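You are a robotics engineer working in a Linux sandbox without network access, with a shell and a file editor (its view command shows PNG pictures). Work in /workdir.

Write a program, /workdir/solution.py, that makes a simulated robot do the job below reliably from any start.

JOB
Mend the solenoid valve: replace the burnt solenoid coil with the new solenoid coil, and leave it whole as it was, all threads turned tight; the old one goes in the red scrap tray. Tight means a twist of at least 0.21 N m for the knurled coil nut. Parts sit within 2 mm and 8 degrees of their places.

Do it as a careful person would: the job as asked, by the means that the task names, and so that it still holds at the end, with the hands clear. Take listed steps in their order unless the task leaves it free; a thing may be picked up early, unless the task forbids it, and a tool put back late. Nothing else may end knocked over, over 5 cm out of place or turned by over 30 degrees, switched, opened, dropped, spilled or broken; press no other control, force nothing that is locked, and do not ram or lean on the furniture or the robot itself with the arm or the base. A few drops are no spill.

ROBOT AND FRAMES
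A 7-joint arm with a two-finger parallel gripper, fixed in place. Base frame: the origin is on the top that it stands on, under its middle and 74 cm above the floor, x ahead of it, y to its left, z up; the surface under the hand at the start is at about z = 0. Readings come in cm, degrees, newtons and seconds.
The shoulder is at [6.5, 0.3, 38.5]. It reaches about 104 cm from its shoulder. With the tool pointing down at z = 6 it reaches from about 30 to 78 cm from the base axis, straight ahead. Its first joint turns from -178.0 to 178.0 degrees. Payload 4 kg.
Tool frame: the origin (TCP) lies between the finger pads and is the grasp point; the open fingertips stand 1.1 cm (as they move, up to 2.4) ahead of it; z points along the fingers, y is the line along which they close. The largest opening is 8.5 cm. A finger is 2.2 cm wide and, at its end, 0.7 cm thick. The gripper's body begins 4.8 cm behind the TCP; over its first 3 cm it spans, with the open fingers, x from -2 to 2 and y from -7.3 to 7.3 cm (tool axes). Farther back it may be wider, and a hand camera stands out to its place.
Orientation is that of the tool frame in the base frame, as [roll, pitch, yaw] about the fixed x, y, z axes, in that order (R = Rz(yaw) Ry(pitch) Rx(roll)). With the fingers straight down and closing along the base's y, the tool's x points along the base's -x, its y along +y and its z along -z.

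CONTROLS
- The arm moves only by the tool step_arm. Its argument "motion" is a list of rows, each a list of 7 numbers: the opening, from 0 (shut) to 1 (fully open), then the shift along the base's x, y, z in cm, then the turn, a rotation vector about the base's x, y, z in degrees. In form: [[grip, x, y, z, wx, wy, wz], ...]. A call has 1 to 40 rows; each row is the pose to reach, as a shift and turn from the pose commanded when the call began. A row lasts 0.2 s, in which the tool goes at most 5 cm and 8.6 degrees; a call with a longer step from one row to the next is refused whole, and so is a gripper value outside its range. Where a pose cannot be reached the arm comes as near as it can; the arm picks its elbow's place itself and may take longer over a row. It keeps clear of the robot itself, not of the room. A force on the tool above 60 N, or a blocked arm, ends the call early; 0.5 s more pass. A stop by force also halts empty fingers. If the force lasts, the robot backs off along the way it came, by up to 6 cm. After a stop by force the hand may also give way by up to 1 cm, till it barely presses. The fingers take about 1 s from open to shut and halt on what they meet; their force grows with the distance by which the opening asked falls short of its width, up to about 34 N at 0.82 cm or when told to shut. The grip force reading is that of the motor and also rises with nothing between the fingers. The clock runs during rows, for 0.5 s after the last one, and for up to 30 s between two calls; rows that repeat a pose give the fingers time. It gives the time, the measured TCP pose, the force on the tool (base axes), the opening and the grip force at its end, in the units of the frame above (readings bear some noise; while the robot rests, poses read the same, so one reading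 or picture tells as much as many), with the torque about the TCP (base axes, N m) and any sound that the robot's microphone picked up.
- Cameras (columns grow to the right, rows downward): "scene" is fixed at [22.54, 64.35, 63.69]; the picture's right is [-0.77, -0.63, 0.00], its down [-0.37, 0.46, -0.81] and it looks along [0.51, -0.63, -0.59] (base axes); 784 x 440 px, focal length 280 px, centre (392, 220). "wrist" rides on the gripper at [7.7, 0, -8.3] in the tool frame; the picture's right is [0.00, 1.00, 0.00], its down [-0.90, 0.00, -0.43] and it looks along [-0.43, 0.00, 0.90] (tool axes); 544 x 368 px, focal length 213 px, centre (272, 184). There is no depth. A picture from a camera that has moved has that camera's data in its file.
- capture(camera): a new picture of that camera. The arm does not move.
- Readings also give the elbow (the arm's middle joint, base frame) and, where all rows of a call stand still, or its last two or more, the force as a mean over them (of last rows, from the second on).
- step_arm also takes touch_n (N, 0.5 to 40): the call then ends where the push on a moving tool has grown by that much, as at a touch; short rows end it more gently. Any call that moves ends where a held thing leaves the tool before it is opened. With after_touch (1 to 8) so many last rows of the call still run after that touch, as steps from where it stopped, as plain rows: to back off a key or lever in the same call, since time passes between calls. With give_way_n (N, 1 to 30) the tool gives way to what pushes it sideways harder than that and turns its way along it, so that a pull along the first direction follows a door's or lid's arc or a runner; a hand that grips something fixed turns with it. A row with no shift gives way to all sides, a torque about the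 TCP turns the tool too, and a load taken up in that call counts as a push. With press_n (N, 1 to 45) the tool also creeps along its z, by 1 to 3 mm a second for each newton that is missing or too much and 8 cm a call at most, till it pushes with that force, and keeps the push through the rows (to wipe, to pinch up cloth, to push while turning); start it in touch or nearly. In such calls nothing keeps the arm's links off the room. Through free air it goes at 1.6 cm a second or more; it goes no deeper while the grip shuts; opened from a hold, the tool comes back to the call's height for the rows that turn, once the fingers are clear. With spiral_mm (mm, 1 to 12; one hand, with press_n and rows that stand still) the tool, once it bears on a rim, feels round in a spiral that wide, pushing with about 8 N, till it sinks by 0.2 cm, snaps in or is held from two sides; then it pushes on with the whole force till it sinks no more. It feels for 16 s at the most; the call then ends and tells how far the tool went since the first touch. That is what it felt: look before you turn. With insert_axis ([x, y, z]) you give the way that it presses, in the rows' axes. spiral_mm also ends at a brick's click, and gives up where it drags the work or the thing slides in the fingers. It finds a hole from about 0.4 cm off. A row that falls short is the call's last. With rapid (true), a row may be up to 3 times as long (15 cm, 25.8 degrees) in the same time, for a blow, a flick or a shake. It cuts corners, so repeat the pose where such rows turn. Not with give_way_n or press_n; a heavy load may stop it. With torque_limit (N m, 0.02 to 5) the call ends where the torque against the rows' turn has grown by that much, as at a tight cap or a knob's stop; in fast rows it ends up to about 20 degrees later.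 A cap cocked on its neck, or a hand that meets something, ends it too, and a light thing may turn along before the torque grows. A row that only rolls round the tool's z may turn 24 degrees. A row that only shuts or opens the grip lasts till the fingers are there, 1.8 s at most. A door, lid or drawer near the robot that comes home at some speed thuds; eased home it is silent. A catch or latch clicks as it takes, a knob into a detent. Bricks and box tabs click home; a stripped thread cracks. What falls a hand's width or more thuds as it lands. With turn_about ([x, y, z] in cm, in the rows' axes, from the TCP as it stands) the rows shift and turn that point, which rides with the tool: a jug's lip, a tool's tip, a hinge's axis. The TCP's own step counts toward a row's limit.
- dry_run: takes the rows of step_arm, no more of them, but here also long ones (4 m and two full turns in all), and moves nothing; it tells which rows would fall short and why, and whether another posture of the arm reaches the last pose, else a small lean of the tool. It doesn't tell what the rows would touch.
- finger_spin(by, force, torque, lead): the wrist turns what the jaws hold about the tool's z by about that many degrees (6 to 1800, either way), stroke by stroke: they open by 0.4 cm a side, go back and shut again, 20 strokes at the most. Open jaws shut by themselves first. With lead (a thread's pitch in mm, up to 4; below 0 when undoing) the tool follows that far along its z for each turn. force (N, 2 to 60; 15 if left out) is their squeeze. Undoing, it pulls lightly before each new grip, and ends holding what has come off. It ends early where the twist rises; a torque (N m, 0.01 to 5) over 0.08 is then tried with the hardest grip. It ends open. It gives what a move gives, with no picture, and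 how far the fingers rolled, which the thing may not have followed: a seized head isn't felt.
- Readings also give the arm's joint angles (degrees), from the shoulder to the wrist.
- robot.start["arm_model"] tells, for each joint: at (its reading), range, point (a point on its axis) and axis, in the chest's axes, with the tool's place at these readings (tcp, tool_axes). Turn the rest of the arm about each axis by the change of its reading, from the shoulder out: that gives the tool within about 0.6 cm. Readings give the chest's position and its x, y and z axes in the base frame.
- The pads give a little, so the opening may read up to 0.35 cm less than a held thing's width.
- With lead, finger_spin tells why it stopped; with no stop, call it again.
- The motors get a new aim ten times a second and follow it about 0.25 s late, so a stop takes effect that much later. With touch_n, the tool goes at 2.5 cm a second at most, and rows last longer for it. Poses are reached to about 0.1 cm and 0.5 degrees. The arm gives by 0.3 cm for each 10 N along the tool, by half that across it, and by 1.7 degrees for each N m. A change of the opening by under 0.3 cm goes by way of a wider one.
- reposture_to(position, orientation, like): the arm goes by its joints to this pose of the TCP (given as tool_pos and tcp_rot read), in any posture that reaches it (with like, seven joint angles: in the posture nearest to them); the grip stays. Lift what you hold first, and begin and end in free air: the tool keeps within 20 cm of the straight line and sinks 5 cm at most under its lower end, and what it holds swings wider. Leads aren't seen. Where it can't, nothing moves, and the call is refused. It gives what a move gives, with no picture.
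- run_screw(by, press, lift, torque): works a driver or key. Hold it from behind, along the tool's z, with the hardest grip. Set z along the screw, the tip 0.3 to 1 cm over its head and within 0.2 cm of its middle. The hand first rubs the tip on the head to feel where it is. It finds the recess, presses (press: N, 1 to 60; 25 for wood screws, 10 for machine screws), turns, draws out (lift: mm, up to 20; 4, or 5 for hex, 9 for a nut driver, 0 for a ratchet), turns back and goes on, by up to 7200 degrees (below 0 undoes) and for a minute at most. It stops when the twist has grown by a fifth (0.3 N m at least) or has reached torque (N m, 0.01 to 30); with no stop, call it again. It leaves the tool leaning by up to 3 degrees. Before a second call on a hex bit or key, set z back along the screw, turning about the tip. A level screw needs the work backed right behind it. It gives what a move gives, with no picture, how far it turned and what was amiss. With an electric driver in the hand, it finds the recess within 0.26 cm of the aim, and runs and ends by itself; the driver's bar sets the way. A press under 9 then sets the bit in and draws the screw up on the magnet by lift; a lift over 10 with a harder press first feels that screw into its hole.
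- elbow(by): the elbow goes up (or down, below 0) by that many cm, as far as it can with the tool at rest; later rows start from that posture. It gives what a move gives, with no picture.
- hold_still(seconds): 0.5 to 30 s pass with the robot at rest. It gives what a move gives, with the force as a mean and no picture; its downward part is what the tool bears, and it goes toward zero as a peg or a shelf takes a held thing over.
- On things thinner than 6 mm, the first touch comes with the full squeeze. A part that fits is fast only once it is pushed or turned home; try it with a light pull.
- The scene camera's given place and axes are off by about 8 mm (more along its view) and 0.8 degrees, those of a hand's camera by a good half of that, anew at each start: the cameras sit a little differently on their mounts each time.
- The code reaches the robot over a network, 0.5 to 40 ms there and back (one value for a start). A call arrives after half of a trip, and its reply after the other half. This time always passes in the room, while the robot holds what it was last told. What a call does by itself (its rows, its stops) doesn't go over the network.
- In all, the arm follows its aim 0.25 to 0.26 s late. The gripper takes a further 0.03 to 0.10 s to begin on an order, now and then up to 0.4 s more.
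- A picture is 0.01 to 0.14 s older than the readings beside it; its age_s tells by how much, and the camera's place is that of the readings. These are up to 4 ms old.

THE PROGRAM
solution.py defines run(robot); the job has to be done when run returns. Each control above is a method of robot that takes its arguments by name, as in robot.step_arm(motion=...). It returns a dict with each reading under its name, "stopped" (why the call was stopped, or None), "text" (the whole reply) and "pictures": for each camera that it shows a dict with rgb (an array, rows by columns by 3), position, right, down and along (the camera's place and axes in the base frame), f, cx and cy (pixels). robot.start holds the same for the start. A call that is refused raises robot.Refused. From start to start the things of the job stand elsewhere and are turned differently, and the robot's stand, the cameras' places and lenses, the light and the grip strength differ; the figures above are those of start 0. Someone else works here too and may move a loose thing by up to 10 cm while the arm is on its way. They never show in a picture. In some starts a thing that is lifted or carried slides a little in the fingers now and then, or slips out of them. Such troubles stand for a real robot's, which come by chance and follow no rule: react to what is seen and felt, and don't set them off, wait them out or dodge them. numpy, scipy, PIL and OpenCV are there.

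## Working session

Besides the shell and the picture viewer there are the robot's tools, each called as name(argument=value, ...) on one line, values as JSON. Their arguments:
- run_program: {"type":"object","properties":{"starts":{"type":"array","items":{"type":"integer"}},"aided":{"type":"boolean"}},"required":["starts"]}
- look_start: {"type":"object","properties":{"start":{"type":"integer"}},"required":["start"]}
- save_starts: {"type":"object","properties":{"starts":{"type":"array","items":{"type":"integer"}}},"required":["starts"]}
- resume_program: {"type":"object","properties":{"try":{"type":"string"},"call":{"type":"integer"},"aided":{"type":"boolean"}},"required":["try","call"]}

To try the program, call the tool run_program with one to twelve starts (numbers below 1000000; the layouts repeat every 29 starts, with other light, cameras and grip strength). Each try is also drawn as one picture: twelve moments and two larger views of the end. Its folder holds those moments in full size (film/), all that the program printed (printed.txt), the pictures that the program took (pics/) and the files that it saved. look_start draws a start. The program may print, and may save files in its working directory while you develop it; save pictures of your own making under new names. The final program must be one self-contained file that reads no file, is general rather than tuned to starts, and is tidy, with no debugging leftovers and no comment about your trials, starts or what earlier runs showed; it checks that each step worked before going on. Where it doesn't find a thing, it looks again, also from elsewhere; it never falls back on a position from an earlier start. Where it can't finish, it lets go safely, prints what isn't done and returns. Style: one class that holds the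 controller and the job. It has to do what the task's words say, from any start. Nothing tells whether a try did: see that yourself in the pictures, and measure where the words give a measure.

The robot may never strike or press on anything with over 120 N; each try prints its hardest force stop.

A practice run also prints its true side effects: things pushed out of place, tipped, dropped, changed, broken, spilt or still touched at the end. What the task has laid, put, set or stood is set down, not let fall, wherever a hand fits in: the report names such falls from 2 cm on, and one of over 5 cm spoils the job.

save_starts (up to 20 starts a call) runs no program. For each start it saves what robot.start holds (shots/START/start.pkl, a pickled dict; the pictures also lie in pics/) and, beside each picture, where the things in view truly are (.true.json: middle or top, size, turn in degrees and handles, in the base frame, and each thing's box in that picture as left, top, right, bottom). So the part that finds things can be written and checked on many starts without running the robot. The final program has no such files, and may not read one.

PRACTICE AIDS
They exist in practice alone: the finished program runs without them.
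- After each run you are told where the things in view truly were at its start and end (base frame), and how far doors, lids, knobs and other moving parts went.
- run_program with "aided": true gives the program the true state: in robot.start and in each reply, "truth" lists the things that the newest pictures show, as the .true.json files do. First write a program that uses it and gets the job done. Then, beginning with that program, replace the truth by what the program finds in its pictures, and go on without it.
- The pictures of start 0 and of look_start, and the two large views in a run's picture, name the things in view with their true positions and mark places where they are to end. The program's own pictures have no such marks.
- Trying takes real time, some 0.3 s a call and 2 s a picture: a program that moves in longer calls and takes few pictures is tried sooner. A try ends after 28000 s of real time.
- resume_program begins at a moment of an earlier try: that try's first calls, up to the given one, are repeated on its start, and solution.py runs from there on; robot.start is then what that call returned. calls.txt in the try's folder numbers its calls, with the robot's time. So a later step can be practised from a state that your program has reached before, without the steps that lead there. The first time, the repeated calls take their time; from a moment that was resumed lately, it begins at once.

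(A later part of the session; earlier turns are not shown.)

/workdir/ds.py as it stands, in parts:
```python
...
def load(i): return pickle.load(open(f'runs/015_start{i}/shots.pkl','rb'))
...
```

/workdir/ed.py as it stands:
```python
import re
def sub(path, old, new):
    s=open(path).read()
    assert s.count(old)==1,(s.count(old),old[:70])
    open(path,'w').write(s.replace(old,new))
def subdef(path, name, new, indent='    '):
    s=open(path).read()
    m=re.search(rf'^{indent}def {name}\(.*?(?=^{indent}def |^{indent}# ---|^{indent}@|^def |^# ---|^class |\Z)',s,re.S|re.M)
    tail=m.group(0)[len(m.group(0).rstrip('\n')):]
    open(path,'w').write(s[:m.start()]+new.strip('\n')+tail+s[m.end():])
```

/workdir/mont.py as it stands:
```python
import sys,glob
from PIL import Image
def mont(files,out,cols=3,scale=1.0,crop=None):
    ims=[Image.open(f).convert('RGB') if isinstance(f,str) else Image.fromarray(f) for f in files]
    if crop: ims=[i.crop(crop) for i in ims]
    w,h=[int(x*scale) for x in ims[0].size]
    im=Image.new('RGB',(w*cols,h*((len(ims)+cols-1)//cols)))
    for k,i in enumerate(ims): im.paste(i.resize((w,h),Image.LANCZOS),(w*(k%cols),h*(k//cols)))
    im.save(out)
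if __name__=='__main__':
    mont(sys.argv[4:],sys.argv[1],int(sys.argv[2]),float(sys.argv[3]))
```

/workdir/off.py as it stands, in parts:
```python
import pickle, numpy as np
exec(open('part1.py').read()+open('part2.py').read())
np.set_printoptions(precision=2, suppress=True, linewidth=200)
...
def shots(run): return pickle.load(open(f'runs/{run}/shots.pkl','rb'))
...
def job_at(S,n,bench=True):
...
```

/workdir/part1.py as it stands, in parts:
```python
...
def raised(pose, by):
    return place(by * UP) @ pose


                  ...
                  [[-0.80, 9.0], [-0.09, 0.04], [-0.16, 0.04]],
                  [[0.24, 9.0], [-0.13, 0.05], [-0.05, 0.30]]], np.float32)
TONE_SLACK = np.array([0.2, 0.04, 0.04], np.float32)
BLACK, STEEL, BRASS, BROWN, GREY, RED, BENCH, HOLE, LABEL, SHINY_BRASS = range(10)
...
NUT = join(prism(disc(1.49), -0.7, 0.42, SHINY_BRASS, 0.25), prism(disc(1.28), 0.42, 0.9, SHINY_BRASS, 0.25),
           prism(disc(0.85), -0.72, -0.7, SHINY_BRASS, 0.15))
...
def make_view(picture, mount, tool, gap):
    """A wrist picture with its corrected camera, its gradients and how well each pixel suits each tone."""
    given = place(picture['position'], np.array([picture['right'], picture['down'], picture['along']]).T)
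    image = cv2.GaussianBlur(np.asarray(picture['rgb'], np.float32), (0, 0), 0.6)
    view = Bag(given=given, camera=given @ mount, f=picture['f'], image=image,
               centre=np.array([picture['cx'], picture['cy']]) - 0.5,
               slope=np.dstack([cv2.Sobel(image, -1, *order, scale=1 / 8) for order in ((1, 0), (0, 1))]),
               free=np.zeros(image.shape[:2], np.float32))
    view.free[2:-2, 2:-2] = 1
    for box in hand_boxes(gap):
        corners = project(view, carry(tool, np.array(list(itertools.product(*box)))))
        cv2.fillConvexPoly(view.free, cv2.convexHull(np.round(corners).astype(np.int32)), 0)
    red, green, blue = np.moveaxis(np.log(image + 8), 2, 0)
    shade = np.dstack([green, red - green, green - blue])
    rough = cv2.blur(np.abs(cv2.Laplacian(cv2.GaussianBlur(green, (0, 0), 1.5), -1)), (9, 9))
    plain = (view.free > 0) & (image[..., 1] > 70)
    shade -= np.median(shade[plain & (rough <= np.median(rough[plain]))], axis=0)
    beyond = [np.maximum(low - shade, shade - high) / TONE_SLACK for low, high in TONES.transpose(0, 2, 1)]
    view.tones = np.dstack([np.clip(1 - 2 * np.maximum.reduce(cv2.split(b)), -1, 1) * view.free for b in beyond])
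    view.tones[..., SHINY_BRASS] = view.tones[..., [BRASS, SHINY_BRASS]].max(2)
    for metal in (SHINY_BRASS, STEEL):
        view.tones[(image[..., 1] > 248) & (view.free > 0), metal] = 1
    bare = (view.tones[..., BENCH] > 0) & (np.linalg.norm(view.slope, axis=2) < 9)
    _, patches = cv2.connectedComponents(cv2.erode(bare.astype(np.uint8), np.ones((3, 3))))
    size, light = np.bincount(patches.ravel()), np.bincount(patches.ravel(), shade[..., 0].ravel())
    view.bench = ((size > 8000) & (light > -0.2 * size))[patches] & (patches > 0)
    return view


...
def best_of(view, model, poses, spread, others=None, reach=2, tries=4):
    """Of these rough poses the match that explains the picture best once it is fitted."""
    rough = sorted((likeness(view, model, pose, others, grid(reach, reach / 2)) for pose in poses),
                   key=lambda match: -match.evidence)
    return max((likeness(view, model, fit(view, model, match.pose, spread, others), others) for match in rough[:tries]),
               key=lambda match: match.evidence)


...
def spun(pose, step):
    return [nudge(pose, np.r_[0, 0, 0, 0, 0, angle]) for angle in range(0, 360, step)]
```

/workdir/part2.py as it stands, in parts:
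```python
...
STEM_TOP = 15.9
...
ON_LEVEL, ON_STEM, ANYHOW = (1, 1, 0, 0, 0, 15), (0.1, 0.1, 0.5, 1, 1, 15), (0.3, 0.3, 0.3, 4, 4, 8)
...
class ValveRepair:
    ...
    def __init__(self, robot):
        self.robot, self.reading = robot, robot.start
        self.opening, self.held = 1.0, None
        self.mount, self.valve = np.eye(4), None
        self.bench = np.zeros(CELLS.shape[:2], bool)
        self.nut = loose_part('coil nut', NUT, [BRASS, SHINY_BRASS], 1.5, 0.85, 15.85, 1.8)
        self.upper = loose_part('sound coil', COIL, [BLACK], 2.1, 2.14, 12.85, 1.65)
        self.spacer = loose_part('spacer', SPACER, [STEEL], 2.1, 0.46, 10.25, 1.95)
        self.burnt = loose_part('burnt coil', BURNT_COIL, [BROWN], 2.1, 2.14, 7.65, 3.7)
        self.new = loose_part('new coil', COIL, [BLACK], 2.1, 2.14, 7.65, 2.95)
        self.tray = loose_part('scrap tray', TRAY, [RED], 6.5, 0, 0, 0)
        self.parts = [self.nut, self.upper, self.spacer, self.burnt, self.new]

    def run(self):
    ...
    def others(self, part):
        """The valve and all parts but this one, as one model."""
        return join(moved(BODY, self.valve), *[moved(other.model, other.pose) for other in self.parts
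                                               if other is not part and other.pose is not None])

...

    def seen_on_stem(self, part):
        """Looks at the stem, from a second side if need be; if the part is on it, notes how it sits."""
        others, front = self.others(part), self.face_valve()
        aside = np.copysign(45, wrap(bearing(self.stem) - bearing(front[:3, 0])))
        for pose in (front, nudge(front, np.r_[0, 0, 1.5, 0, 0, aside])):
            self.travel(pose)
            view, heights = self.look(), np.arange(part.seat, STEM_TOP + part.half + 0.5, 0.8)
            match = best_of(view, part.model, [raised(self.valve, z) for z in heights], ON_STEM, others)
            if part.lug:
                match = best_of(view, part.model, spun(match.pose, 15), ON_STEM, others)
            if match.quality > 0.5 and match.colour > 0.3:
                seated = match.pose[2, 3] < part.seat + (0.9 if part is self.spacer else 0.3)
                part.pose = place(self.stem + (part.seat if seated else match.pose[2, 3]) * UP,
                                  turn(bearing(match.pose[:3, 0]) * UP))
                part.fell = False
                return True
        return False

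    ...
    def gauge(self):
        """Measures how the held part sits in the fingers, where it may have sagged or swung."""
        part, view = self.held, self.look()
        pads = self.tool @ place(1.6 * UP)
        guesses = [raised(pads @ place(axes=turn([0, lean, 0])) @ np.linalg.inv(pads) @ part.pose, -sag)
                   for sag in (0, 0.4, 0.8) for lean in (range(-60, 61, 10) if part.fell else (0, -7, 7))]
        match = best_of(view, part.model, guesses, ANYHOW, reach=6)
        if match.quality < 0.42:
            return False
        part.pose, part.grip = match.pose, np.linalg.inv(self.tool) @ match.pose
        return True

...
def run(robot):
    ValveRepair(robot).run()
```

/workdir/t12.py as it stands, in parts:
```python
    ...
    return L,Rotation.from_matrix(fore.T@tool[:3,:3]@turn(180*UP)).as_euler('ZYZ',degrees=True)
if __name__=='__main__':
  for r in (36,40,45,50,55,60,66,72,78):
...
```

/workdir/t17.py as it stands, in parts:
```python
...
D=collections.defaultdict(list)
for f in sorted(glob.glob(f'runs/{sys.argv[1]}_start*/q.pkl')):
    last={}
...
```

View /workdir/v/a.png

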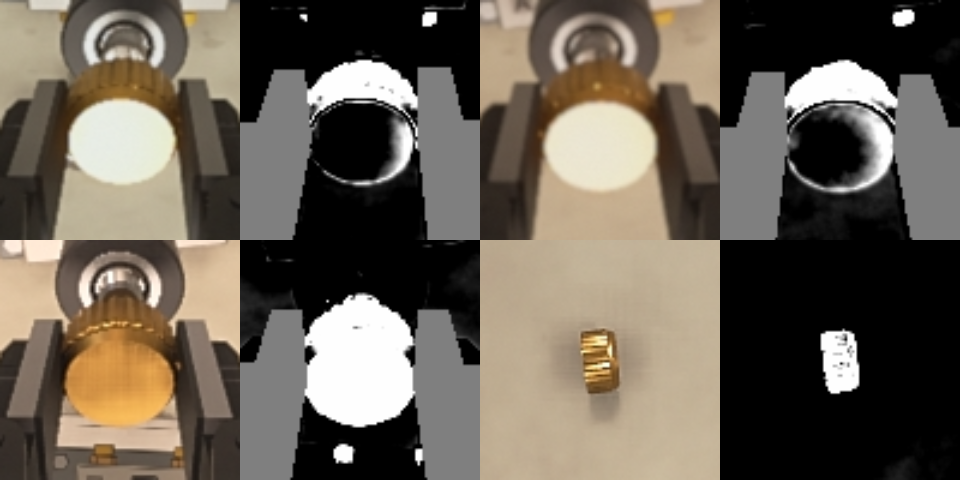

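```bash
cd /workdir && cat > e6.py <<'E'
from ed import *
sub('part1.py',"[[0.24, 9.0], [-0.13, 0.05], [-0.05, 0.30]]]","[[0.22, 9.0], [-0.20, 0.05], [-0.22, 0.30]]]")
sub('part1.py','''    for metal in (SHINY_BRASS, STEEL):
        view.tones[(image[..., 1] > 248) & (view.free > 0), metal] = 1
''','''    glare = (image[..., 1] > max(225, 0.96 * image[..., 1].max())) & (view.free > 0)
    for metal in (SHINY_BRASS, STEEL):
        view.tones[glare, metal] = 1
''')
E
python3 e6.py; cat > t18.py <<'E'
from off import *
import glob,sys
from multiprocessing import Pool
def stem_q(job,v,p):
    o=job.others(p); hs=np.arange(p.seat,STEM_TOP+p.half+0.5,0.8)
    m=best_of(v,p.model,[raised(job.valve,z) for z in hs],ON_STEM,o)
    if p.lug: m=best_of(v,p.model,spun(m.pose,15),ON_STEM,o)
    return round(float(m.quality),2),round(float(m.colour),2)
def one(run):
    S=shots(run); Q=pickle.load(open(f'runs/{run}/q.pkl','rb')); out=[]; seen=set()
    for c,name,fell,n,q,col in Q:
        if (c,name,n) in seen: continue
        seen.add((c,name,n))
        if c=='seen_on_stem' and n<22:
            job,v=job_at(S,n,False); order=job.parts[:4]; k=[p.name for p in order].index(name)
            out.append(('pos',name,*stem_q(job,v,order[k]),run[9:]))
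            if k: out.append(('neg',order[k-1].name,*stem_q(job,v,order[k-1]),run[9:]))
        if c=='gauge' and name=='coil nut' and not fell:
            job,v=job_at(S,n,False); m=best_of(v,NUT,[raised(job.nut.pose,-s) for s in (0,.4)],ANYHOW,reach=6)
            out.append(('gauge',name,round(float(m.quality),2),round(float(m.colour),2),run[9:]))
    return out
if __name__=='__main__':
    R=sum(Pool(2).map(one,[d[5:] for d in sorted(glob.glob(f'runs/{sys.argv[1]}_start*'))]),[])
    for key in sorted({r[:2] for r in R}):
        v=sorted((r[2:] for r in R if r[:2]==key),reverse=key[0]=='neg'); print(key,len(v),v[:5])
E
OMP_NUM_THREADS=1 python3 t18.py 025
```

```text
('gauge', 'coil nut') 31 [(0.52, 0.85, '49'), (0.54, 0.78, '38'), (0.55, 0.83, '34'), (0.56, 0.83, '39'), (0.57, 0.85, '38')]
('neg', 'coil nut') 12 [(0.33, -0.12, '39'), (0.28, -0.31, '41'), (0.22, -0.23, '34'), (0.21, -0.21, '29'), (0.2, -0.24, '30')]
('neg', 'sound coil') 13 [(-0.01, -0.21, '30'), (-0.04, -0.38, '31'), (-0.05, -0.44, '48'), (-0.11, -0.29, '46'), (-0.12, -0.48, '41')]
('neg', 'spacer') 13 [(0.44, -0.3, '30'), (0.42, -0.28, '34'), (0.42, -0.3, '46'), (0.42, -0.31, '49'), (0.41, -0.33, '45')]
('pos', 'burnt coil') 13 [(0.74, 0.48, '39'), (0.75, 0.47, '39'), (0.77, 0.54, '41'), (0.81, 0.51, '30'), (0.81, 0.52, '34')]
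('pos', 'coil nut') 12 [(0.71, 0.65, '31'), (0.72, 0.69, '46'), (0.75, 0.69, '29'), (0.76, 0.67, '49'), (0.76, 0.71, '45')]
('pos', 'sound coil') 12 [(0.82, 0.45, '39'), (0.9, 0.74, '48'), (0.92, 0.62, '34'), (0.92, 0.71, '41'), (0.94, 0.7, '31')]
('pos', 'spacer') 13 [(0.6, 0.52, '30'), (0.61, 0.49, '48'), (0.62, 0.5, '29'), (0.62, 0.51, '47'), (0.64, 0.52, '39')]
```

```bash
cd /workdir && sed -i 's/if match.quality < 0.42:/if match.quality < 0.4:/' part2.py && cat part1.py part2.py dev.py > solution.py && python3 -c "import ast;ast.parse(open('/workdir/solution.py').read())"
```

```text
(no output)
```

run_program(starts=[31,46,48,52,54,50,51,53,56,57], aided=true)

```text
start 31: the program ran to its end; ended at 604 s after 302 calls; force stops 0; side effects: none; picture: runs/026_start31/film.png
truly, at the start (base frame, cm): solenoid coil middle [32.2, 49.7, 2.2], turned 20.0 degrees; solenoid coil middle [19.5, 53.0, 12.8], turned 90.0 degrees; knurled coil nut middle [19.0, 53.0, 15.8], turned 90.0 degrees; red scrap tray top [16.0, 80.0, 0.4], turned 90.0 degrees
truly, at the end (base frame, cm): solenoid coil middle [19.5, 53.0, 7.7], turned 90.0 degrees; solenoid coil middle [19.5, 53.0, 12.8], turned 90.0 degrees; knurled coil nut middle [19.0, 53.0, 15.8], turned 174.0 degrees; burnt solenoid coil middle [16.1, 79.8, 2.6], turned 168.0 degrees; red scrap tray top [16.0, 80.0, 0.4], turned 90.0 degrees; scrap tray middle [16.0, 80.0, 1.5], turned 90.0 degrees; leaflet middle [-15.6, 46.0, 13.3], turned 88.0 degrees
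real 618 troubles []

start 46: the program ran to its end; ended at 618 s after 317 calls; force stops 0; side effects: none; picture: runs/026_start46/film.png
truly, at the start (base frame, cm): solenoid coil middle [32.8, 34.8, 2.2], turned -104.0 degrees; coil spacer middle [29.0, 53.0, 10.3], turned 90.0 degrees; solenoid coil middle [29.5, 53.0, 12.8], turned 90.0 degrees; knurled coil nut middle [29.0, 53.0, 15.8], turned 90.0 degrees; burnt solenoid coil middle [29.5, 53.0, 7.7], turned 90.0 degrees; red scrap tray top [26.0, 80.0, 0.4], turned 90.0 degrees; leaflet middle [0.0, 52.0, 13.3], turned 92.0 degrees
truly, at the end (base frame, cm): solenoid coil middle [29.5, 53.0, 7.7], turned 90.0 degrees; solenoid coil middle [29.5, 53.0, 12.8], turned 90.0 degrees; knurled coil nut middle [29.0, 53.0, 15.8], turned 171.0 degrees; burnt solenoid coil middle [25.9, 79.9, 2.6], turned 161.0 degrees; red scrap tray top [26.0, 80.0, 0.4], turned 90.0 degrees; leaflet middle [0.0, 52.0, 13.3], turned 92.0 degrees; scrap tray middle [26.0, 80.0, 1.5], turned 90.0 degrees
real 636 troubles []

start 48: the program ran to its end; ended at 603 s after 309 calls; force stops 0; side effects: none; picture: runs/026_start48/film.png
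truly, at the start (base frame, cm): solenoid coil middle [30.7, 32.1, 2.2], turned -112.0 degrees; coil spacer middle [29.0, 53.0, 10.3], turned 90.0 degrees; solenoid coil middle [29.5, 53.0, 12.8], turned 90.0 degrees; knurled coil nut middle [29.0, 53.0, 15.8], turned 90.0 degrees; burnt solenoid coil middle [29.5, 53.0, 7.7], turned 90.0 degrees; red scrap tray top [26.0, 80.0, 0.4], turned 90.0 degrees; leaflet middle [-5.0, 50.7, 13.3], turned 72.0 degrees
truly, at the end (base frame, cm): solenoid coil middle [29.5, 53.0, 7.7], turned 90.0 degrees; solenoid coil middle [29.5, 53.0, 12.8], turned 90.0 degrees; knurled coil nut middle [29.0, 53.0, 15.8], turned -146.0 degrees; burnt solenoid coil middle [25.8, 80.0, 2.6], turned 165.0 degrees; red scrap tray top [26.0, 80.0, 0.4], turned 90.0 degrees; scrap tray middle [26.0, 80.0, 1.5], turned 90.0 degrees; leaflet middle [-5.0, 50.7, 13.3], turned 72.0 degrees
real 605 troubles []

start 52: the program ran to its end; ended at 720 s after 380 calls; force stops 0; side effects: none; picture: runs/026_start52/film.png
truly, at the start (base frame, cm): solenoid coil middle [43.1, 48.0, 2.2], turned 171.0 degrees; solenoid coil middle [29.5, 53.0, 12.8], turned 90.0 degrees; knurled coil nut middle [29.0, 53.0, 15.8], turned 90.0 degrees; burnt solenoid coil middle [29.5, 53.0, 7.7], turned 90.0 degrees
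truly, at the end (base frame, cm): solenoid coil middle [29.5, 53.0, 7.7], turned 90.0 degrees; solenoid coil middle [29.5, 53.0, 12.8], turned 89.0 degrees; knurled coil nut middle [29.0, 53.0, 15.8], turned 174.0 degrees; burnt solenoid coil middle [25.6, 79.2, 2.6], turned 162.0 degrees; red scrap tray top [26.0, 80.0, 0.4], turned 90.0 degrees; leaflet middle [3.3, 46.8, 13.3], turned 97.0 degrees; scrap tray middle [26.0, 80.0, 1.5], turned 90.0 degrees
real 727 troubles ['burnt coil slipped out ', 'spacer slipped out of t', 'fingers missed the soun']

start 54: the program ran to its end; ended at 495 s after 295 calls; force stops 11, the hardest at 94 N; side effects: wm upper is still touched; picture: runs/026_start54/film.png
truly, at the start (base frame, cm): solenoid coil middle [39.5, 29.5, 2.2], turned -79.0 degrees; coil spacer middle [34.0, 48.0, 10.3], turned 90.0 degrees; solenoid coil middle [34.5, 48.0, 12.8], turned 90.0 degrees; knurled coil nut middle [34.0, 48.0, 15.8], turned 90.0 degrees; burnt solenoid coil middle [34.5, 48.0, 7.7], turned 90.0 degrees; red scrap tray top [31.0, 75.0, 0.4], turned 90.0 degrees; leaflet middle [9.2, 58.6, 13.3], turned 78.0 degrees
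truly, at the end (base frame, cm): solenoid coil middle [34.5, 48.0, 7.7], turned 90.0 degrees; coil spacer middle [34.0, 48.0, 10.3], turned 85.0 degrees; solenoid coil middle [-6.0, 57.9, 21.0], turned -29.0 degrees; knurled coil nut middle [48.0, 45.8, 0.9], turned -35.0 degrees; leaflet middle [6.7, 60.5, 13.3], turned 81.0 degrees; leaflet middle [-40.1, 48.0, 13.3], turned -90.0 degrees
Stopped: the hand could not be freed. Not done: fit the sound coil; screw the nut tight; check the tray; check the valve.
The hand could not be taken clear: the hand could not be freed.
real 558 troubles ['sound coil slipped out ', 'spacer is no longer whe', 'ped in row 4: the force', 'hand could not be freed', 'hand could not be freed']

start 50: the program ran to its end; ended at 633 s after 330 calls; force stops 0; side effects: none; picture: runs/026_start50/film.png
truly, at the start (base frame, cm): solenoid coil middle [41.0, 36.8, 2.2], turned -20.0 degrees; coil spacer middle [34.0, 48.0, 10.3], turned 90.0 degrees; solenoid coil middle [34.5, 48.0, 12.8], turned 90.0 degrees; knurled coil nut middle [34.0, 48.0, 15.8], turned 90.0 degrees; burnt solenoid coil middle [34.5, 48.0, 7.7], turned 90.0 degrees; red scrap tray top [31.0, 75.0, 0.4], turned 90.0 degrees; leaflet middle [1.3, 48.6, 13.3], turned 95.0 degrees
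truly, at the end (base frame, cm): solenoid coil middle [34.5, 48.0, 7.7], turned 90.0 degrees; solenoid coil middle [34.5, 48.0, 12.8], turned 90.0 degrees; knurled coil nut middle [34.0, 48.0, 15.8], turned 172.0 degrees; burnt solenoid coil middle [30.9, 75.0, 2.6], turned 158.0 degrees; red scrap tray top [31.0, 75.0, 0.4], turned 90.0 degrees; leaflet middle [1.3, 48.6, 13.3], turned 95.0 degrees; scrap tray middle [31.0, 75.0, 1.5], turned 90.0 degrees
real 658 troubles []

start 51: the program ran to its end; ended at 616 s after 313 calls; force stops 0; side effects: none; picture: runs/026_start51/film.png
truly, at the start (base frame, cm): solenoid coil middle [47.8, 21.9, 2.2], turned -32.0 degrees; coil spacer middle [34.0, 48.0, 10.3], turned 90.0 degrees; solenoid coil middle [34.5, 48.0, 12.8], turned 90.0 degrees; knurled coil nut middle [34.0, 48.0, 15.8], turned 90.0 degrees; burnt solenoid coil middle [34.5, 48.0, 7.7], turned 90.0 degrees
truly, at the end (base frame, cm): solenoid coil middle [34.4, 48.0, 7.7], turned 90.0 degrees; solenoid coil middle [34.4, 48.0, 12.8], turned 90.0 degrees; knurled coil nut middle [34.0, 48.0, 15.8], turned 173.0 degrees; burnt solenoid coil middle [30.8, 74.8, 2.6], turned 159.0 degrees; red scrap tray top [31.0, 75.0, 0.4], turned 90.0 degrees; leaflet middle [0.9, 46.5, 13.3], turned 99.0 degrees; scrap tray middle [31.0, 75.0, 1.5], turned 90.0 degrees
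real 625 troubles []

start 53: the program ran to its end; ended at 630 s after 322 calls; force stops 0; side effects: none; picture: runs/026_start53/film.png
truly, at the start (base frame, cm): solenoid coil middle [51.1, -28.1, 2.2], turned 128.0 degrees; coil spacer middle [53.0, -19.0, 10.3], turned 0.0 degrees; solenoid coil middle [53.0, -19.5, 12.8], turned 0.0 degrees; knurled coil nut middle [53.0, -19.0, 15.8], turned 0.0 degrees; burnt solenoid coil middle [53.0, -19.5, 7.7], turned 0.0 degrees; red scrap tray top [80.0, -16.0, 0.4], turned 0.0 degrees
truly, at the end (base frame, cm): solenoid coil middle [53.0, -19.5, 7.7], turned 0.0 degrees; coil spacer middle [53.0, -19.0, 10.2], turned 6.0 degrees; solenoid coil middle [53.0, -19.5, 12.8], turned -5.0 degrees; knurled coil nut middle [53.0, -19.0, 15.8], turned 142.0 degrees; burnt solenoid coil middle [80.2, -16.1, 2.6], turned 83.0 degrees; red scrap tray top [80.0, -16.0, 0.4], turned 0.0 degrees; scrap tray middle [80.0, -16.0, 1.5], turned 0.0 degrees; leaflet middle [45.5, 14.2, 13.3], turned 17.0 degrees
real 634 troubles ['coil nut slipped out of']

start 56: the program ran to its end; ended at 659 s after 341 calls; force stops 0; side effects: none; picture: runs/026_start56/film.png
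truly, at the start (base frame, cm): solenoid coil middle [65.6, 35.2, 2.2], turned -36.0 degrees; coil spacer middle [55.2, 18.4, 10.3], turned -135.0 degrees; solenoid coil middle [54.8, 18.7, 12.8], turned -135.0 degrees; knurled coil nut middle [55.2, 18.4, 15.8], turned -135.0 degrees; burnt solenoid coil middle [54.8, 18.7, 7.7], turned -135.0 degrees; red scrap tray top [38.2, -2.8, 0.4], turned -135.0 degrees
truly, at the end (base frame, cm): solenoid coil middle [54.8, 18.8, 7.7], turned -135.0 degrees; coil spacer middle [55.2, 18.4, 10.2], turned -135.0 degrees; solenoid coil middle [54.8, 18.7, 12.8], turned -135.0 degrees; knurled coil nut middle [55.2, 18.4, 15.8], turned -49.0 degrees; burnt solenoid coil middle [38.8, -2.8, 2.6], turned 85.0 degrees; red scrap tray top [38.2, -2.8, 0.4], turned -135.0 degrees; leaflet middle [81.3, 2.1, 13.3], turned -153.0 degrees; scrap tray middle [38.2, -2.8, 1.5], turned -135.0 degrees
real 681 troubles []

start 57: the program ran to its end; ended at 620 s after 322 calls; force stops 0; side effects: none; picture: runs/026_start57/film.png
truly, at the start (base frame, cm): solenoid coil middle [56.9, 19.3, 2.2], turned 5.0 degrees; solenoid coil middle [44.2, 23.7, 12.8], turned 45.0 degrees; knurled coil nut middle [43.8, 24.1, 15.8], turned 45.0 degrees; burnt solenoid coil middle [44.2, 23.7, 7.7], turned 45.0 degrees; red scrap tray top [60.8, 45.3, 0.4], turned 45.0 degrees; leaflet middle [19.7, 41.9, 13.3], turned 39.0 degrees
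truly, at the end (base frame, cm): solenoid coil middle [44.2, 23.7, 7.7], turned 46.0 degrees; solenoid coil middle [44.2, 23.7, 12.8], turned 45.0 degrees; knurled coil nut middle [43.8, 24.1, 15.8], turned 137.0 degrees; burnt solenoid coil middle [61.2, 45.3, 2.6], turned 127.0 degrees; red scrap tray top [60.8, 45.3, 0.4], turned 45.0 degrees; leaflet middle [19.7, 41.9, 13.3], turned 39.0 degrees; scrap tray middle [60.8, 45.3, 1.5], turned 45.0 degrees
real 634 troubles []
```

```bash
cd /workdir && wc -l part1.py part2.py dev.py && cat part1.py
```

```text
  408 part1.py
  773 part2.py
   52 dev.py
 1233 total
"""Replaces the burnt coil of a solenoid valve. Lengths are in cm, angles in degrees."""
import contextlib
import itertools
from types import SimpleNamespace as Bag

import cv2
import numpy as np
from scipy.optimize import least_squares
from scipy.spatial import cKDTree
from scipy.spatial.transform import Rotation

# ---------------------------------------------------------------- geometry

UP = np.array([0.0, 0.0, 1.0])
FLAT = np.array([1.0, 1.0, 0.0])


def wrap(angle):
    return (angle + 180) % 360 - 180


def heading(angle):
    return np.array([np.cos(np.radians(angle)), np.sin(np.radians(angle)), 0.0])


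def bearing(vector):
    return float(np.degrees(np.arctan2(vector[1], vector[0])))


def apart(a, b=0):
    """Distance in plan."""
    return np.linalg.norm((a - b)[..., :2], axis=-1)


def unit(vectors):
    return vectors / np.maximum(np.linalg.norm(vectors, axis=-1, keepdims=True), 1e-9)


def turn(rotvec):
    return Rotation.from_rotvec(rotvec, degrees=True).as_matrix()


def place(at=(0, 0, 0), axes=np.eye(3)):
    pose = np.eye(4)
    pose[:3, :3], pose[:3, 3] = axes, at
    return pose


def carry(pose, points):
    return points @ pose[:3, :3].T + pose[:3, 3]


def nudge(pose, change):
    """The pose shifted by change[:3] and turned about its own origin by change[3:]."""
    return place(pose[:3, 3] + change[:3], turn(change[3:]) @ pose[:3, :3])


def raised(pose, by):
    return place(by * UP) @ pose


def tilt(pose):
    return np.degrees(np.arccos(np.clip(pose[2, 2], -1, 1)))


def grid(reach, step):
    ticks = np.arange(-reach, reach + step / 2, step)
    return np.stack(np.meshgrid(ticks, ticks), -1).reshape(-1, 2)


# ---------------------------------------------------------------- models of the things

# Bounds of log brightness, log red/green and log green/blue, each relative to the bench.
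TONES = np.array([[[-9.0, -0.55], [-0.08, 0.05], [-0.16, -0.025]],
                  [[-0.50, 9.0], [-0.09, 0.00], [-0.16, -0.06]],
                  [[-1.20, 9.0], [-0.06, 0.27], [0.22, 0.90]],
                  [[-1.30, 0.00], [0.12, 0.46], [0.02, 0.34]],
                  [[-0.70, -0.20], [-0.09, -0.01], [-0.16, -0.06]],
                  [[-9.0, 0.10], [0.38, 9.0], [-0.15, 0.04]],
                  [[-0.60, 0.30], [-0.02, 0.04], [-0.02, 0.04]],
                  [[-9.0, 0.00], [-0.08, 0.27], [-0.16, 0.90]],
                  [[-0.80, 9.0], [-0.09, 0.04], [-0.16, 0.04]],
                  [[0.22, 9.0], [-0.20, 0.05], [-0.22, 0.30]]], np.float32)
TONE_SLACK = np.array([0.2, 0.04, 0.04], np.float32)
BLACK, STEEL, BRASS, BROWN, GREY, RED, BENCH, HOLE, LABEL, SHINY_BRASS = range(10)
LUG_REACH = 3.01


def disc(radius, corners=24, x=0.0, y=0.0):
    angles = np.arange(corners) * 2 * np.pi / corners
    return np.c_[x + radius * np.cos(angles), y + radius * np.sin(angles)]


def rect(x0, x1, y0, y1):
    return np.array([[x0, y0], [x1, y0], [x1, y1], [x0, y1]], float)


def prism(outline, z0, z1, tone, step=0.35):
    """A convex solid as points on its edges, spots on its faces and its bounding planes."""
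    sides = np.roll(outline, -1, 0) - outline
    corners, length = len(outline), np.linalg.norm(sides, axis=1)
    along = np.c_[unit(sides), np.zeros(corners)]
    out = np.cross(along, UP)
    offsets = (out[:, :2] * outline).sum(1)
    count = np.maximum(1, np.round(length / step)).astype(int)
    side = np.repeat(np.arange(corners), count)
    rim = outline[side] + sides[side] * np.concatenate([(np.arange(n) + 0.5) / n for n in count])[:, None]
    inside = outline.mean(0) + grid(np.ptp(outline, axis=0).max() / 2, step)
    inside = inside[(inside @ out[:, :2].T < offsets - 0.02).all(1)]
    layers = round((z1 - z0) / step)

    def table(xy, *columns):
        return np.hstack([xy] + [np.broadcast_to(c, (len(xy), np.shape(c)[-1])) for c in columns])

    edges, spots = [], []
    for z, cap in ((z1, UP), (z0, -UP)):
        spots.append(table(inside, [z], cap * step ** 2))
        edges.append(table(rim, [z], along[side], out[side] if layers else cap, cap, [0]))
    for z in z0 + (z1 - z0) * (np.arange(layers) + 0.5) / max(layers, 1):
        spots.append(table(rim, [z], out[side] * (length / count)[side, None] * (z1 - z0) / layers))
        edges.append(table(outline, [z], UP, out, np.roll(out, 1, 0), [corners > 8]))
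    edges, spots = np.vstack(edges), np.vstack(spots)
    return Bag(edge=edges[:, :3], along=edges[:, 3:6], left=edges[:, 6:9], right=edges[:, 9:12],
               smooth=edges[:, 12] > 0, spot=spots[:, :3], area=spots[:, 3:], tone=np.full(len(spots), tone),
               normal=np.vstack([out, UP, -UP]), offset=np.r_[offsets, z1, -z0], faces=np.array([corners + 2]))


def moved(model, pose):
    turned = {key: vars(model)[key] @ pose[:3, :3].T for key in ('along', 'left', 'right', 'area', 'normal')}
    return Bag(**{**vars(model), **turned, 'edge': carry(pose, model.edge), 'spot': carry(pose, model.spot),
                  'offset': model.offset + turned['normal'] @ pose[:3, 3]})


def join(*models):
    return Bag(**{key: np.concatenate([vars(model)[key] for model in models]) for key in vars(models[0])})


def coil_model(tone, ring, bore):
    """A coil in these tones, about its middle, with the lug towards +x."""
    solids = [prism(disc(2.08), -2.14, 2.14, tone), prism(rect(1.8, LUG_REACH, -1.04, 1.04), -1.12, 1.12, tone),
              prism(disc(1.32), 2.14, 2.16, ring, 0.15), prism(disc(0.97), 2.16, 2.18, bore, 0.2),
              prism(disc(0.85), -2.16, -2.14, bore, 0.2)]
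    if tone == BLACK:
        solids.append(moved(prism(rect(-0.42, 0.58, -0.91, 0.91), 3.02, 3.03, LABEL), place(axes=turn([0, 90, 0]))))
    return join(*solids)


COIL, BURNT_COIL = coil_model(BLACK, STEEL, BLACK), coil_model(BROWN, HOLE, HOLE)
SPACER = join(prism(disc(2.07), -0.46, 0.46, STEEL), prism(disc(0.89), -0.48, 0.48, HOLE, 0.2))
NUT = join(prism(disc(1.49), -0.7, 0.42, SHINY_BRASS, 0.25), prism(disc(1.28), 0.42, 0.9, SHINY_BRASS, 0.25),
           prism(disc(0.85), -0.72, -0.7, SHINY_BRASS, 0.15))
TRAY = prism(rect(-5.96, 5.96, -6.91, 6.91), 0, 2.95, RED, 0.7)
BODY = join(prism(rect(-5.02, 5.02, -8.03, 8.03), 0, 0.44, GREY, 0.6),
            prism(rect(-3.64, 3.64, -5.36, 5.36), 0.44, 4.32, STEEL, 0.6),
            prism(disc(2.0, 6) @ [[0, 1], [-1, 0]], 4.32, 5.5, STEEL, 0.6),
            prism(disc(0.74), 5.5, 15.8, HOLE, 0.5),
            *[prism(disc(0.6, 12, x, y), 1.0, 1.08, STEEL, 0.4) for x in (-3.8, 3.8) for y in (-6.8, 6.8)],
            *[moved(prism(disc(0.73, 12), 3.64, 5.3, SHINY_BRASS, 0.4), place([0, y, 2.25], turn([0, 90, 0])))
              for y in (-3.3, 3.3)])
VALVE = join(BODY, *[moved(model, place(z * UP)) for model, z in
                     ((BURNT_COIL, 7.65), (SPACER, 10.25), (COIL, 12.85), (NUT, 15.85))])

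# ---------------------------------------------------------------- the arm and the hand

SHOULDER = np.array([6.5, 0.3, 38.5])
UPPER_ARM, FOREARM, WRIST = 42.1, 31.45, np.array([0, 0, -31.0])


def posed(position, azimuth, pitch=0):
    """A tool pose with a level closing axis: the camera towards azimuth, the fingers pitched that way from straight down."""
    return place(position, turn(azimuth * UP) @ turn([0, -pitch, 0]) @ np.diag([1.0, -1, -1]))


def swing_and_lean(tool):
    """The tool's azimuth, and the rotation vector that leans it away from straight down."""
    axis = np.cross(UP, -tool[:3, 2])
    lean = unit(axis) * np.degrees(np.arctan2(np.linalg.norm(axis), -tool[2, 2]))
    return bearing(turn(-lean) @ tool[:3, 0]), lean


def fingertip(gap):
    """How far the fingertips stand ahead of the TCP."""
    return np.interp(gap, [0, 3, 4.2, 6.4, 8.5], [2.4, 2.35, 2.2, 1.8, 1.1])


def hand_boxes(gap):
    """The fingers and the palm as x, y and z ranges in the tool frame."""
    tip, half = fingertip(gap), gap / 2
    finger = [[(-1.1, 1.1), (half, half + 0.75), (tip - 3.8, tip)],
              [(-0.8, 0.8), (half + 0.7, half + 1.5), (tip - 3.8, tip - 1.8)],
              [(-1.4, 1.4), (half + 0.3, half + 2.0), (tip - 5.2, tip - 3.4)],
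              [(-2.0, 2.0), (min(half + 0.3, 1.5 + half / 3), half + 3.1), (-7.8, tip - 5.0)]]
    return finger + [[x, (-y[1], -y[0]), z] for x, y, z in finger] + [[(-2, 2), (-3.8, 3.8), (-7.8, -4.8)]]


def hand_balls(gap):
    """The fingers, the body, the camera and the wrist as balls (x, y, z, radius) in the tool frame."""
    tip, half = fingertip(gap), gap / 2
    finger = [(x, half + 0.35, z, 0.5) for x in (-0.7, 0.7) for z in (1.8, tip - 1.6)]
    finger += [(0, half + 0.8, tip - 2.9, 1.0), (0, half + 1.0, tip - 4.6, 1.4), (0, half + 1.2, -5.8, 2.2)]
    body = [(0, 0, -8.8, 4), (0, 0, -13, 4.5), (0, 0, -20, 6), (0, 0, -28, 7), (4.5, 0, -10.5, 2.5), (7.7, 0, -9.5, 3)]
    return np.array(finger + [(x, -y, z, radius) for x, y, z, radius in finger] + body)


def in_reach(tool):
    """Whether the arm gets there with its elbow up, and without folding its wrist back or winding it to a stop."""
    span = carry(tool, WRIST) - SHOULDER
    stretch = np.linalg.norm(span)
    if not 26 < stretch < 69:
        return False
    slope = np.arccos(span[2] / stretch) + np.arccos((FOREARM ** 2 + stretch ** 2 - UPPER_ARM ** 2) / (2 * FOREARM * stretch))
    hand = turn([0, -np.degrees(slope), 0]) @ turn(-bearing(span) * UP) @ tool[:3, :3]
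    roll, bend, spin = bearing(hand[:, 2]), tilt(hand), bearing(hand[2] * [1, -1, 0])
    return abs(wrap(roll + spin)) < 155 if bend < 15 else abs(roll) < 85 and bend < 110 and abs(spin) < 156


# ---------------------------------------------------------------- seeing


def make_view(picture, mount, tool, gap):
    """A wrist picture with its corrected camera, its gradients and how well each pixel suits each tone."""
    given = place(picture['position'], np.array([picture['right'], picture['down'], picture['along']]).T)
    image = cv2.GaussianBlur(np.asarray(picture['rgb'], np.float32), (0, 0), 0.6)
    view = Bag(given=given, camera=given @ mount, f=picture['f'], image=image,
               centre=np.array([picture['cx'], picture['cy']]) - 0.5,
               slope=np.dstack([cv2.Sobel(image, -1, *order, scale=1 / 8) for order in ((1, 0), (0, 1))]),
               free=np.zeros(image.shape[:2], np.float32))
    view.free[2:-2, 2:-2] = 1
    for box in hand_boxes(gap):
        corners = project(view, carry(tool, np.array(list(itertools.product(*box)))))
        cv2.fillConvexPoly(view.free, cv2.convexHull(np.round(corners).astype(np.int32)), 0)
    red, green, blue = np.moveaxis(np.log(image + 8), 2, 0)
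    shade = np.dstack([green, red - green, green - blue])
    rough = cv2.blur(np.abs(cv2.Laplacian(cv2.GaussianBlur(green, (0, 0), 1.5), -1)), (9, 9))
    plain = (view.free > 0) & (image[..., 1] > 70)
    shade -= np.median(shade[plain & (rough <= np.median(rough[plain]))], axis=0)
    beyond = [np.maximum(low - shade, shade - high) / TONE_SLACK for low, high in TONES.transpose(0, 2, 1)]
    view.tones = np.dstack([np.clip(1 - 2 * np.maximum.reduce(cv2.split(b)), -1, 1) * view.free for b in beyond])
    view.tones[..., SHINY_BRASS] = view.tones[..., [BRASS, SHINY_BRASS]].max(2)
    glare = (image[..., 1] > max(225, 0.96 * image[..., 1].max())) & (view.free > 0)
    for metal in (SHINY_BRASS, STEEL):
        view.tones[glare, metal] = 1
    bare = (view.tones[..., BENCH] > 0) & (np.linalg.norm(view.slope, axis=2) < 9)
    _, patches = cv2.connectedComponents(cv2.erode(bare.astype(np.uint8), np.ones((3, 3))))
    size, light = np.bincount(patches.ravel()), np.bincount(patches.ravel(), shade[..., 0].ravel())
    view.bench = ((size > 8000) & (light > -0.2 * size))[patches] & (patches > 0)
    return view


def project(view, points, camera=None):
    camera = view.camera if camera is None else camera
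    local = (points - camera[:3, 3]) @ camera[:3, :3]
    return view.centre + view.f * local[..., :2] / np.maximum(local[..., 2:], 0.1)


def cast(view, pixels, z):
    """Where the rays of these pixels meet the level z."""
    rays = np.concatenate([(pixels - view.centre) / view.f, np.ones_like(pixels[..., :1])], -1) @ view.camera[:3, :3].T
    return view.camera[:3, 3] + rays * (z - view.camera[2, 3]) / np.minimum(rays[..., 2:], -1e-3)


def pick(layer, pixels, *channel):
    """The layer at the nearest pixels; the border stands for everything outside."""
    column, row = (np.clip(np.round(pixels[..., k]).astype(int), 0, layer.shape[1 - k] - 1) for k in (0, 1))
    return layer[(row, column, *channel)]


def hidden(model, points, eye):
    """Which of the points the model's solids hide from the eye."""
    near = (points @ model.normal.T - model.offset).astype(np.float32)
    far = (eye @ model.normal.T - model.offset).astype(np.float32)
    first = np.cumsum(model.faces) - model.faces
    with np.errstate(divide='ignore', invalid='ignore'):
        share = near / (near - far)
    enter = np.maximum.reduceat(np.where(near > 0, np.where(far > 0, 2, share), 0), first, axis=1)
    leave = np.minimum.reduceat(np.where((near <= 0) & (far > 0), share, 1), first, axis=1)
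    return (enter < leave).any(1)


def unblocked(view, points, others):
    return np.ones(len(points)) if others is None else 1.0 - hidden(others, points + 0.1 * UP, view.camera[:3, 3])


def edges_seen(view, model, pose):
    """The edge points that the model turns to the camera, with their pixels and their normals in the picture."""
    eye = carry(np.linalg.inv(pose), view.camera[:3, 3])
    left, right = (((eye - model.edge) * face).sum(1) > 0 for face in (model.left, model.right))
    index = np.flatnonzero(np.where(model.smooth, left != right, left | right))
    index = index[~hidden(model, (model.edge + 0.007 * (model.left + model.right))[index], eye)]
    pixels = project(view, carry(pose, model.edge[index]))
    tangents = unit(project(view, carry(pose, model.edge[index] + 0.01 * model.along[index])) - pixels)
    return model.edge[index], pixels, tangents @ [[0, 1], [-1, 0]]


def likeness(view, model, pose, others=None, shifts=np.zeros((1, 2))):
    """How the picture's colours and edges agree with the model, at the best of these shifts in the picture.

    quality is about 1 for a true match in full sight; evidence also grows with how much is explained.
    """
    eye = carry(np.linalg.inv(pose), view.camera[:3, 3])
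    size = (unit(eye - model.spot) * model.area).sum(1)
    index = np.flatnonzero(size > 0)
    stride = len(index) // 900 + 1
    index = index[::stride]
    index = index[~hidden(model, model.spot[index] + 0.005 * unit(model.area[index]), eye)]
    spots, tone, size = carry(pose, model.spot[index]), model.tone[index], size[index] * stride
    weight = size / np.sqrt(np.bincount(tone, size))[tone]
    suits = pick(view.tones, project(view, spots) + shifts[:, None], tone) * unblocked(view, spots, others)
    colour = suits @ weight / max(weight.sum(), 1e-9)
    points, pixels, normals = edges_seen(view, model, pose)
    pixels = pixels + shifts[:, None]
    slope, free = pick(view.slope, pixels), pick(view.free, pixels) * unblocked(view, carry(pose, points), others)
    across = np.linalg.norm(slope[..., :3] * normals[:, :1] + slope[..., 3:] * normals[:, 1:], axis=2)
    along = np.linalg.norm(slope[..., :3] * normals[:, 1:] - slope[..., 3:] * normals[:, :1], axis=2)
    crisp = (across - along) / (across + along + 5)
    quality = 0.4 * colour + (crisp * free).sum(1) / max(len(normals), 1)
    evidence = 4 * suits @ size + ((crisp - 0.2) * free).sum(1)
    best, middle = quality.argmax(), carry(pose, model.edge.mean(0))
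    shift = cast(view, project(view, middle) + shifts[best], middle[2]) - middle if len(shifts) > 1 else 0 * UP
    return Bag(quality=quality[best], colour=colour[best], evidence=evidence[best], pose=place(shift) @ pose)


def trace(view, model, pose, reach, others=None):
    """Pairs the model's edge points with the sharpest edges within reach pixels across them."""
    points, pixels, normals = edges_seen(view, model, pose)
    steps = np.arange(-reach - 1, reach + 1.1, 0.5)
    lines = (pixels[:, None] + steps[:, None] * normals[:, None]).astype(np.float32)
    profile = cv2.remap(view.image, lines, None, cv2.INTER_LINEAR) if len(lines) else np.zeros((0, len(steps), 3))
    jump = np.linalg.norm(profile[:, 2:] - profile[:, :-2], axis=2)
    before, peak, after, steps = jump[:, :-2], jump[:, 1:-1], jump[:, 2:], steps[2:-2]
    worth = peak * ((peak >= before) & (peak > after)) * np.exp(-2 * (steps / reach) ** 2)
    best = np.arange(len(worth)), worth.argmax(1)
    offset = steps[best[1]] + 0.25 * (before - after)[best] / np.minimum((before - 2 * peak + after)[best], -1e-6)
    weight = np.clip(peak[best] / 30 - 0.15, 0, 1) * (worth[best] > 0) * pick(view.free, pixels)
    weight *= unblocked(view, carry(pose, points), others)
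    return points, pixels + np.clip(offset, -reach, reach)[:, None] * normals, normals * np.sqrt(weight)[:, None]


def softened(errors, scale):
    return np.sign(errors) * np.sqrt(np.log1p((errors / scale) ** 2))


def fit(view, model, pose, spread, others=None):
    """The pose that lays the model on the picture's edges; spread says how far each of its six numbers may go."""
    change, spread = np.zeros(6), np.array(spread, float)
    for reach in (4, 3, 2, 2):
        points, found, normals = trace(view, model, nudge(pose, change * spread), reach, others)

        def misfit(x):
            across = ((project(view, carry(nudge(pose, x * spread), points)) - found) * normals).sum(1)
            return np.r_[softened(across, reach / 3), x]
        change = least_squares(misfit, change, method='lm', max_nfev=60).x
    return nudge(pose, change * spread)


def calibrate(views, valve):
    """The camera's error on its mount and the valve's pose that suit all of these views."""
    spread, x = np.array([0.5, 0.5, 0.7, 0.5, 0.5, 0.5, 2, 2, 0, 0, 0, 5]), np.zeros(12)
    for reach in (4, 4, 3, 2, 2):
        pairs = []
        for view in views:
            view.camera = view.given @ nudge(np.eye(4), (x * spread)[:6])
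            pose = nudge(valve, (x * spread)[6:])
            if not x.any():
                pose = fit(view, VALVE, centred(view, VALVE, pose, 2).pose, (1, 1, 1, 0, 0, 5))
            pairs.append((view, *trace(view, VALVE, pose, reach)))

        def misfit(y):
            mount, pose = nudge(np.eye(4), (y * spread)[:6]), nudge(valve, (y * spread)[6:])
            across = np.concatenate([((project(view, carry(pose, points), view.given @ mount) - found) * normals).sum(1)
                                     for view, points, found, normals in pairs])
            return np.r_[softened(across, reach / 3 if x.any() else 5), y]
        x = least_squares(misfit, x, method='lm', max_nfev=200).x
    return nudge(np.eye(4), (x * spread)[:6]), nudge(valve, (x * spread)[6:])


def blobs(view, tones, z, radius, most, allowed=lambda points: True):
    """Middles of patches of about this radius on the level z: for each of the tones the clearest few."""
    cell, count, found = radius / 4, int(50 / (radius / 4)), []
    ticks = np.arange(-count, count + 1) * cell
    points = view.camera[:3, 3] * FLAT + np.dstack([*np.meshgrid(ticks, ticks), np.full((len(ticks),) * 2, z)])
    for tone in tones:
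        plan = ((pick(view.tones, project(view, points), tone) > 0) & allowed(points)).astype(np.float32)
        plan = cv2.morphologyEx(plan, cv2.MORPH_CLOSE, np.ones((3, 3)))
        score = cv2.GaussianBlur(plan, (0, 0), 2.5) - 0.9 * cv2.GaussianBlur(plan, (0, 0), 7)
        peaks = (score >= cv2.dilate(score, np.ones((7, 7)))) & (score > 0.1)
        found += [point for point in points[peaks][np.argsort(-score[peaks])][:most]
                  if all(apart(point, earlier) > cell * 1.5 for earlier in found)]
    return found


def best_of(view, model, poses, spread, others=None, reach=2, tries=4):
    """Of these rough poses the match that explains the picture best once it is fitted."""
    rough = sorted((likeness(view, model, pose, others, grid(reach, reach / 2)) for pose in poses),
                   key=lambda match: -match.evidence)
    return max((likeness(view, model, fit(view, model, match.pose, spread, others), others) for match in rough[:tries]),
               key=lambda match: match.evidence)


def centred(view, model, pose, reach, others=None):
    """The best match within reach (cm) of this pose, on its level."""
    pixels = reach * view.f / np.linalg.norm(pose[:3, 3] - view.camera[:3, 3])
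    pose = likeness(view, model, pose, others, grid(pixels, pixels / 6)).pose
    return likeness(view, model, pose, others, grid(pixels / 6, pixels / 18))


def spun(pose, step):
    return [nudge(pose, np.r_[0, 0, 0, 0, 0, angle]) for angle in range(0, 360, step)]
```

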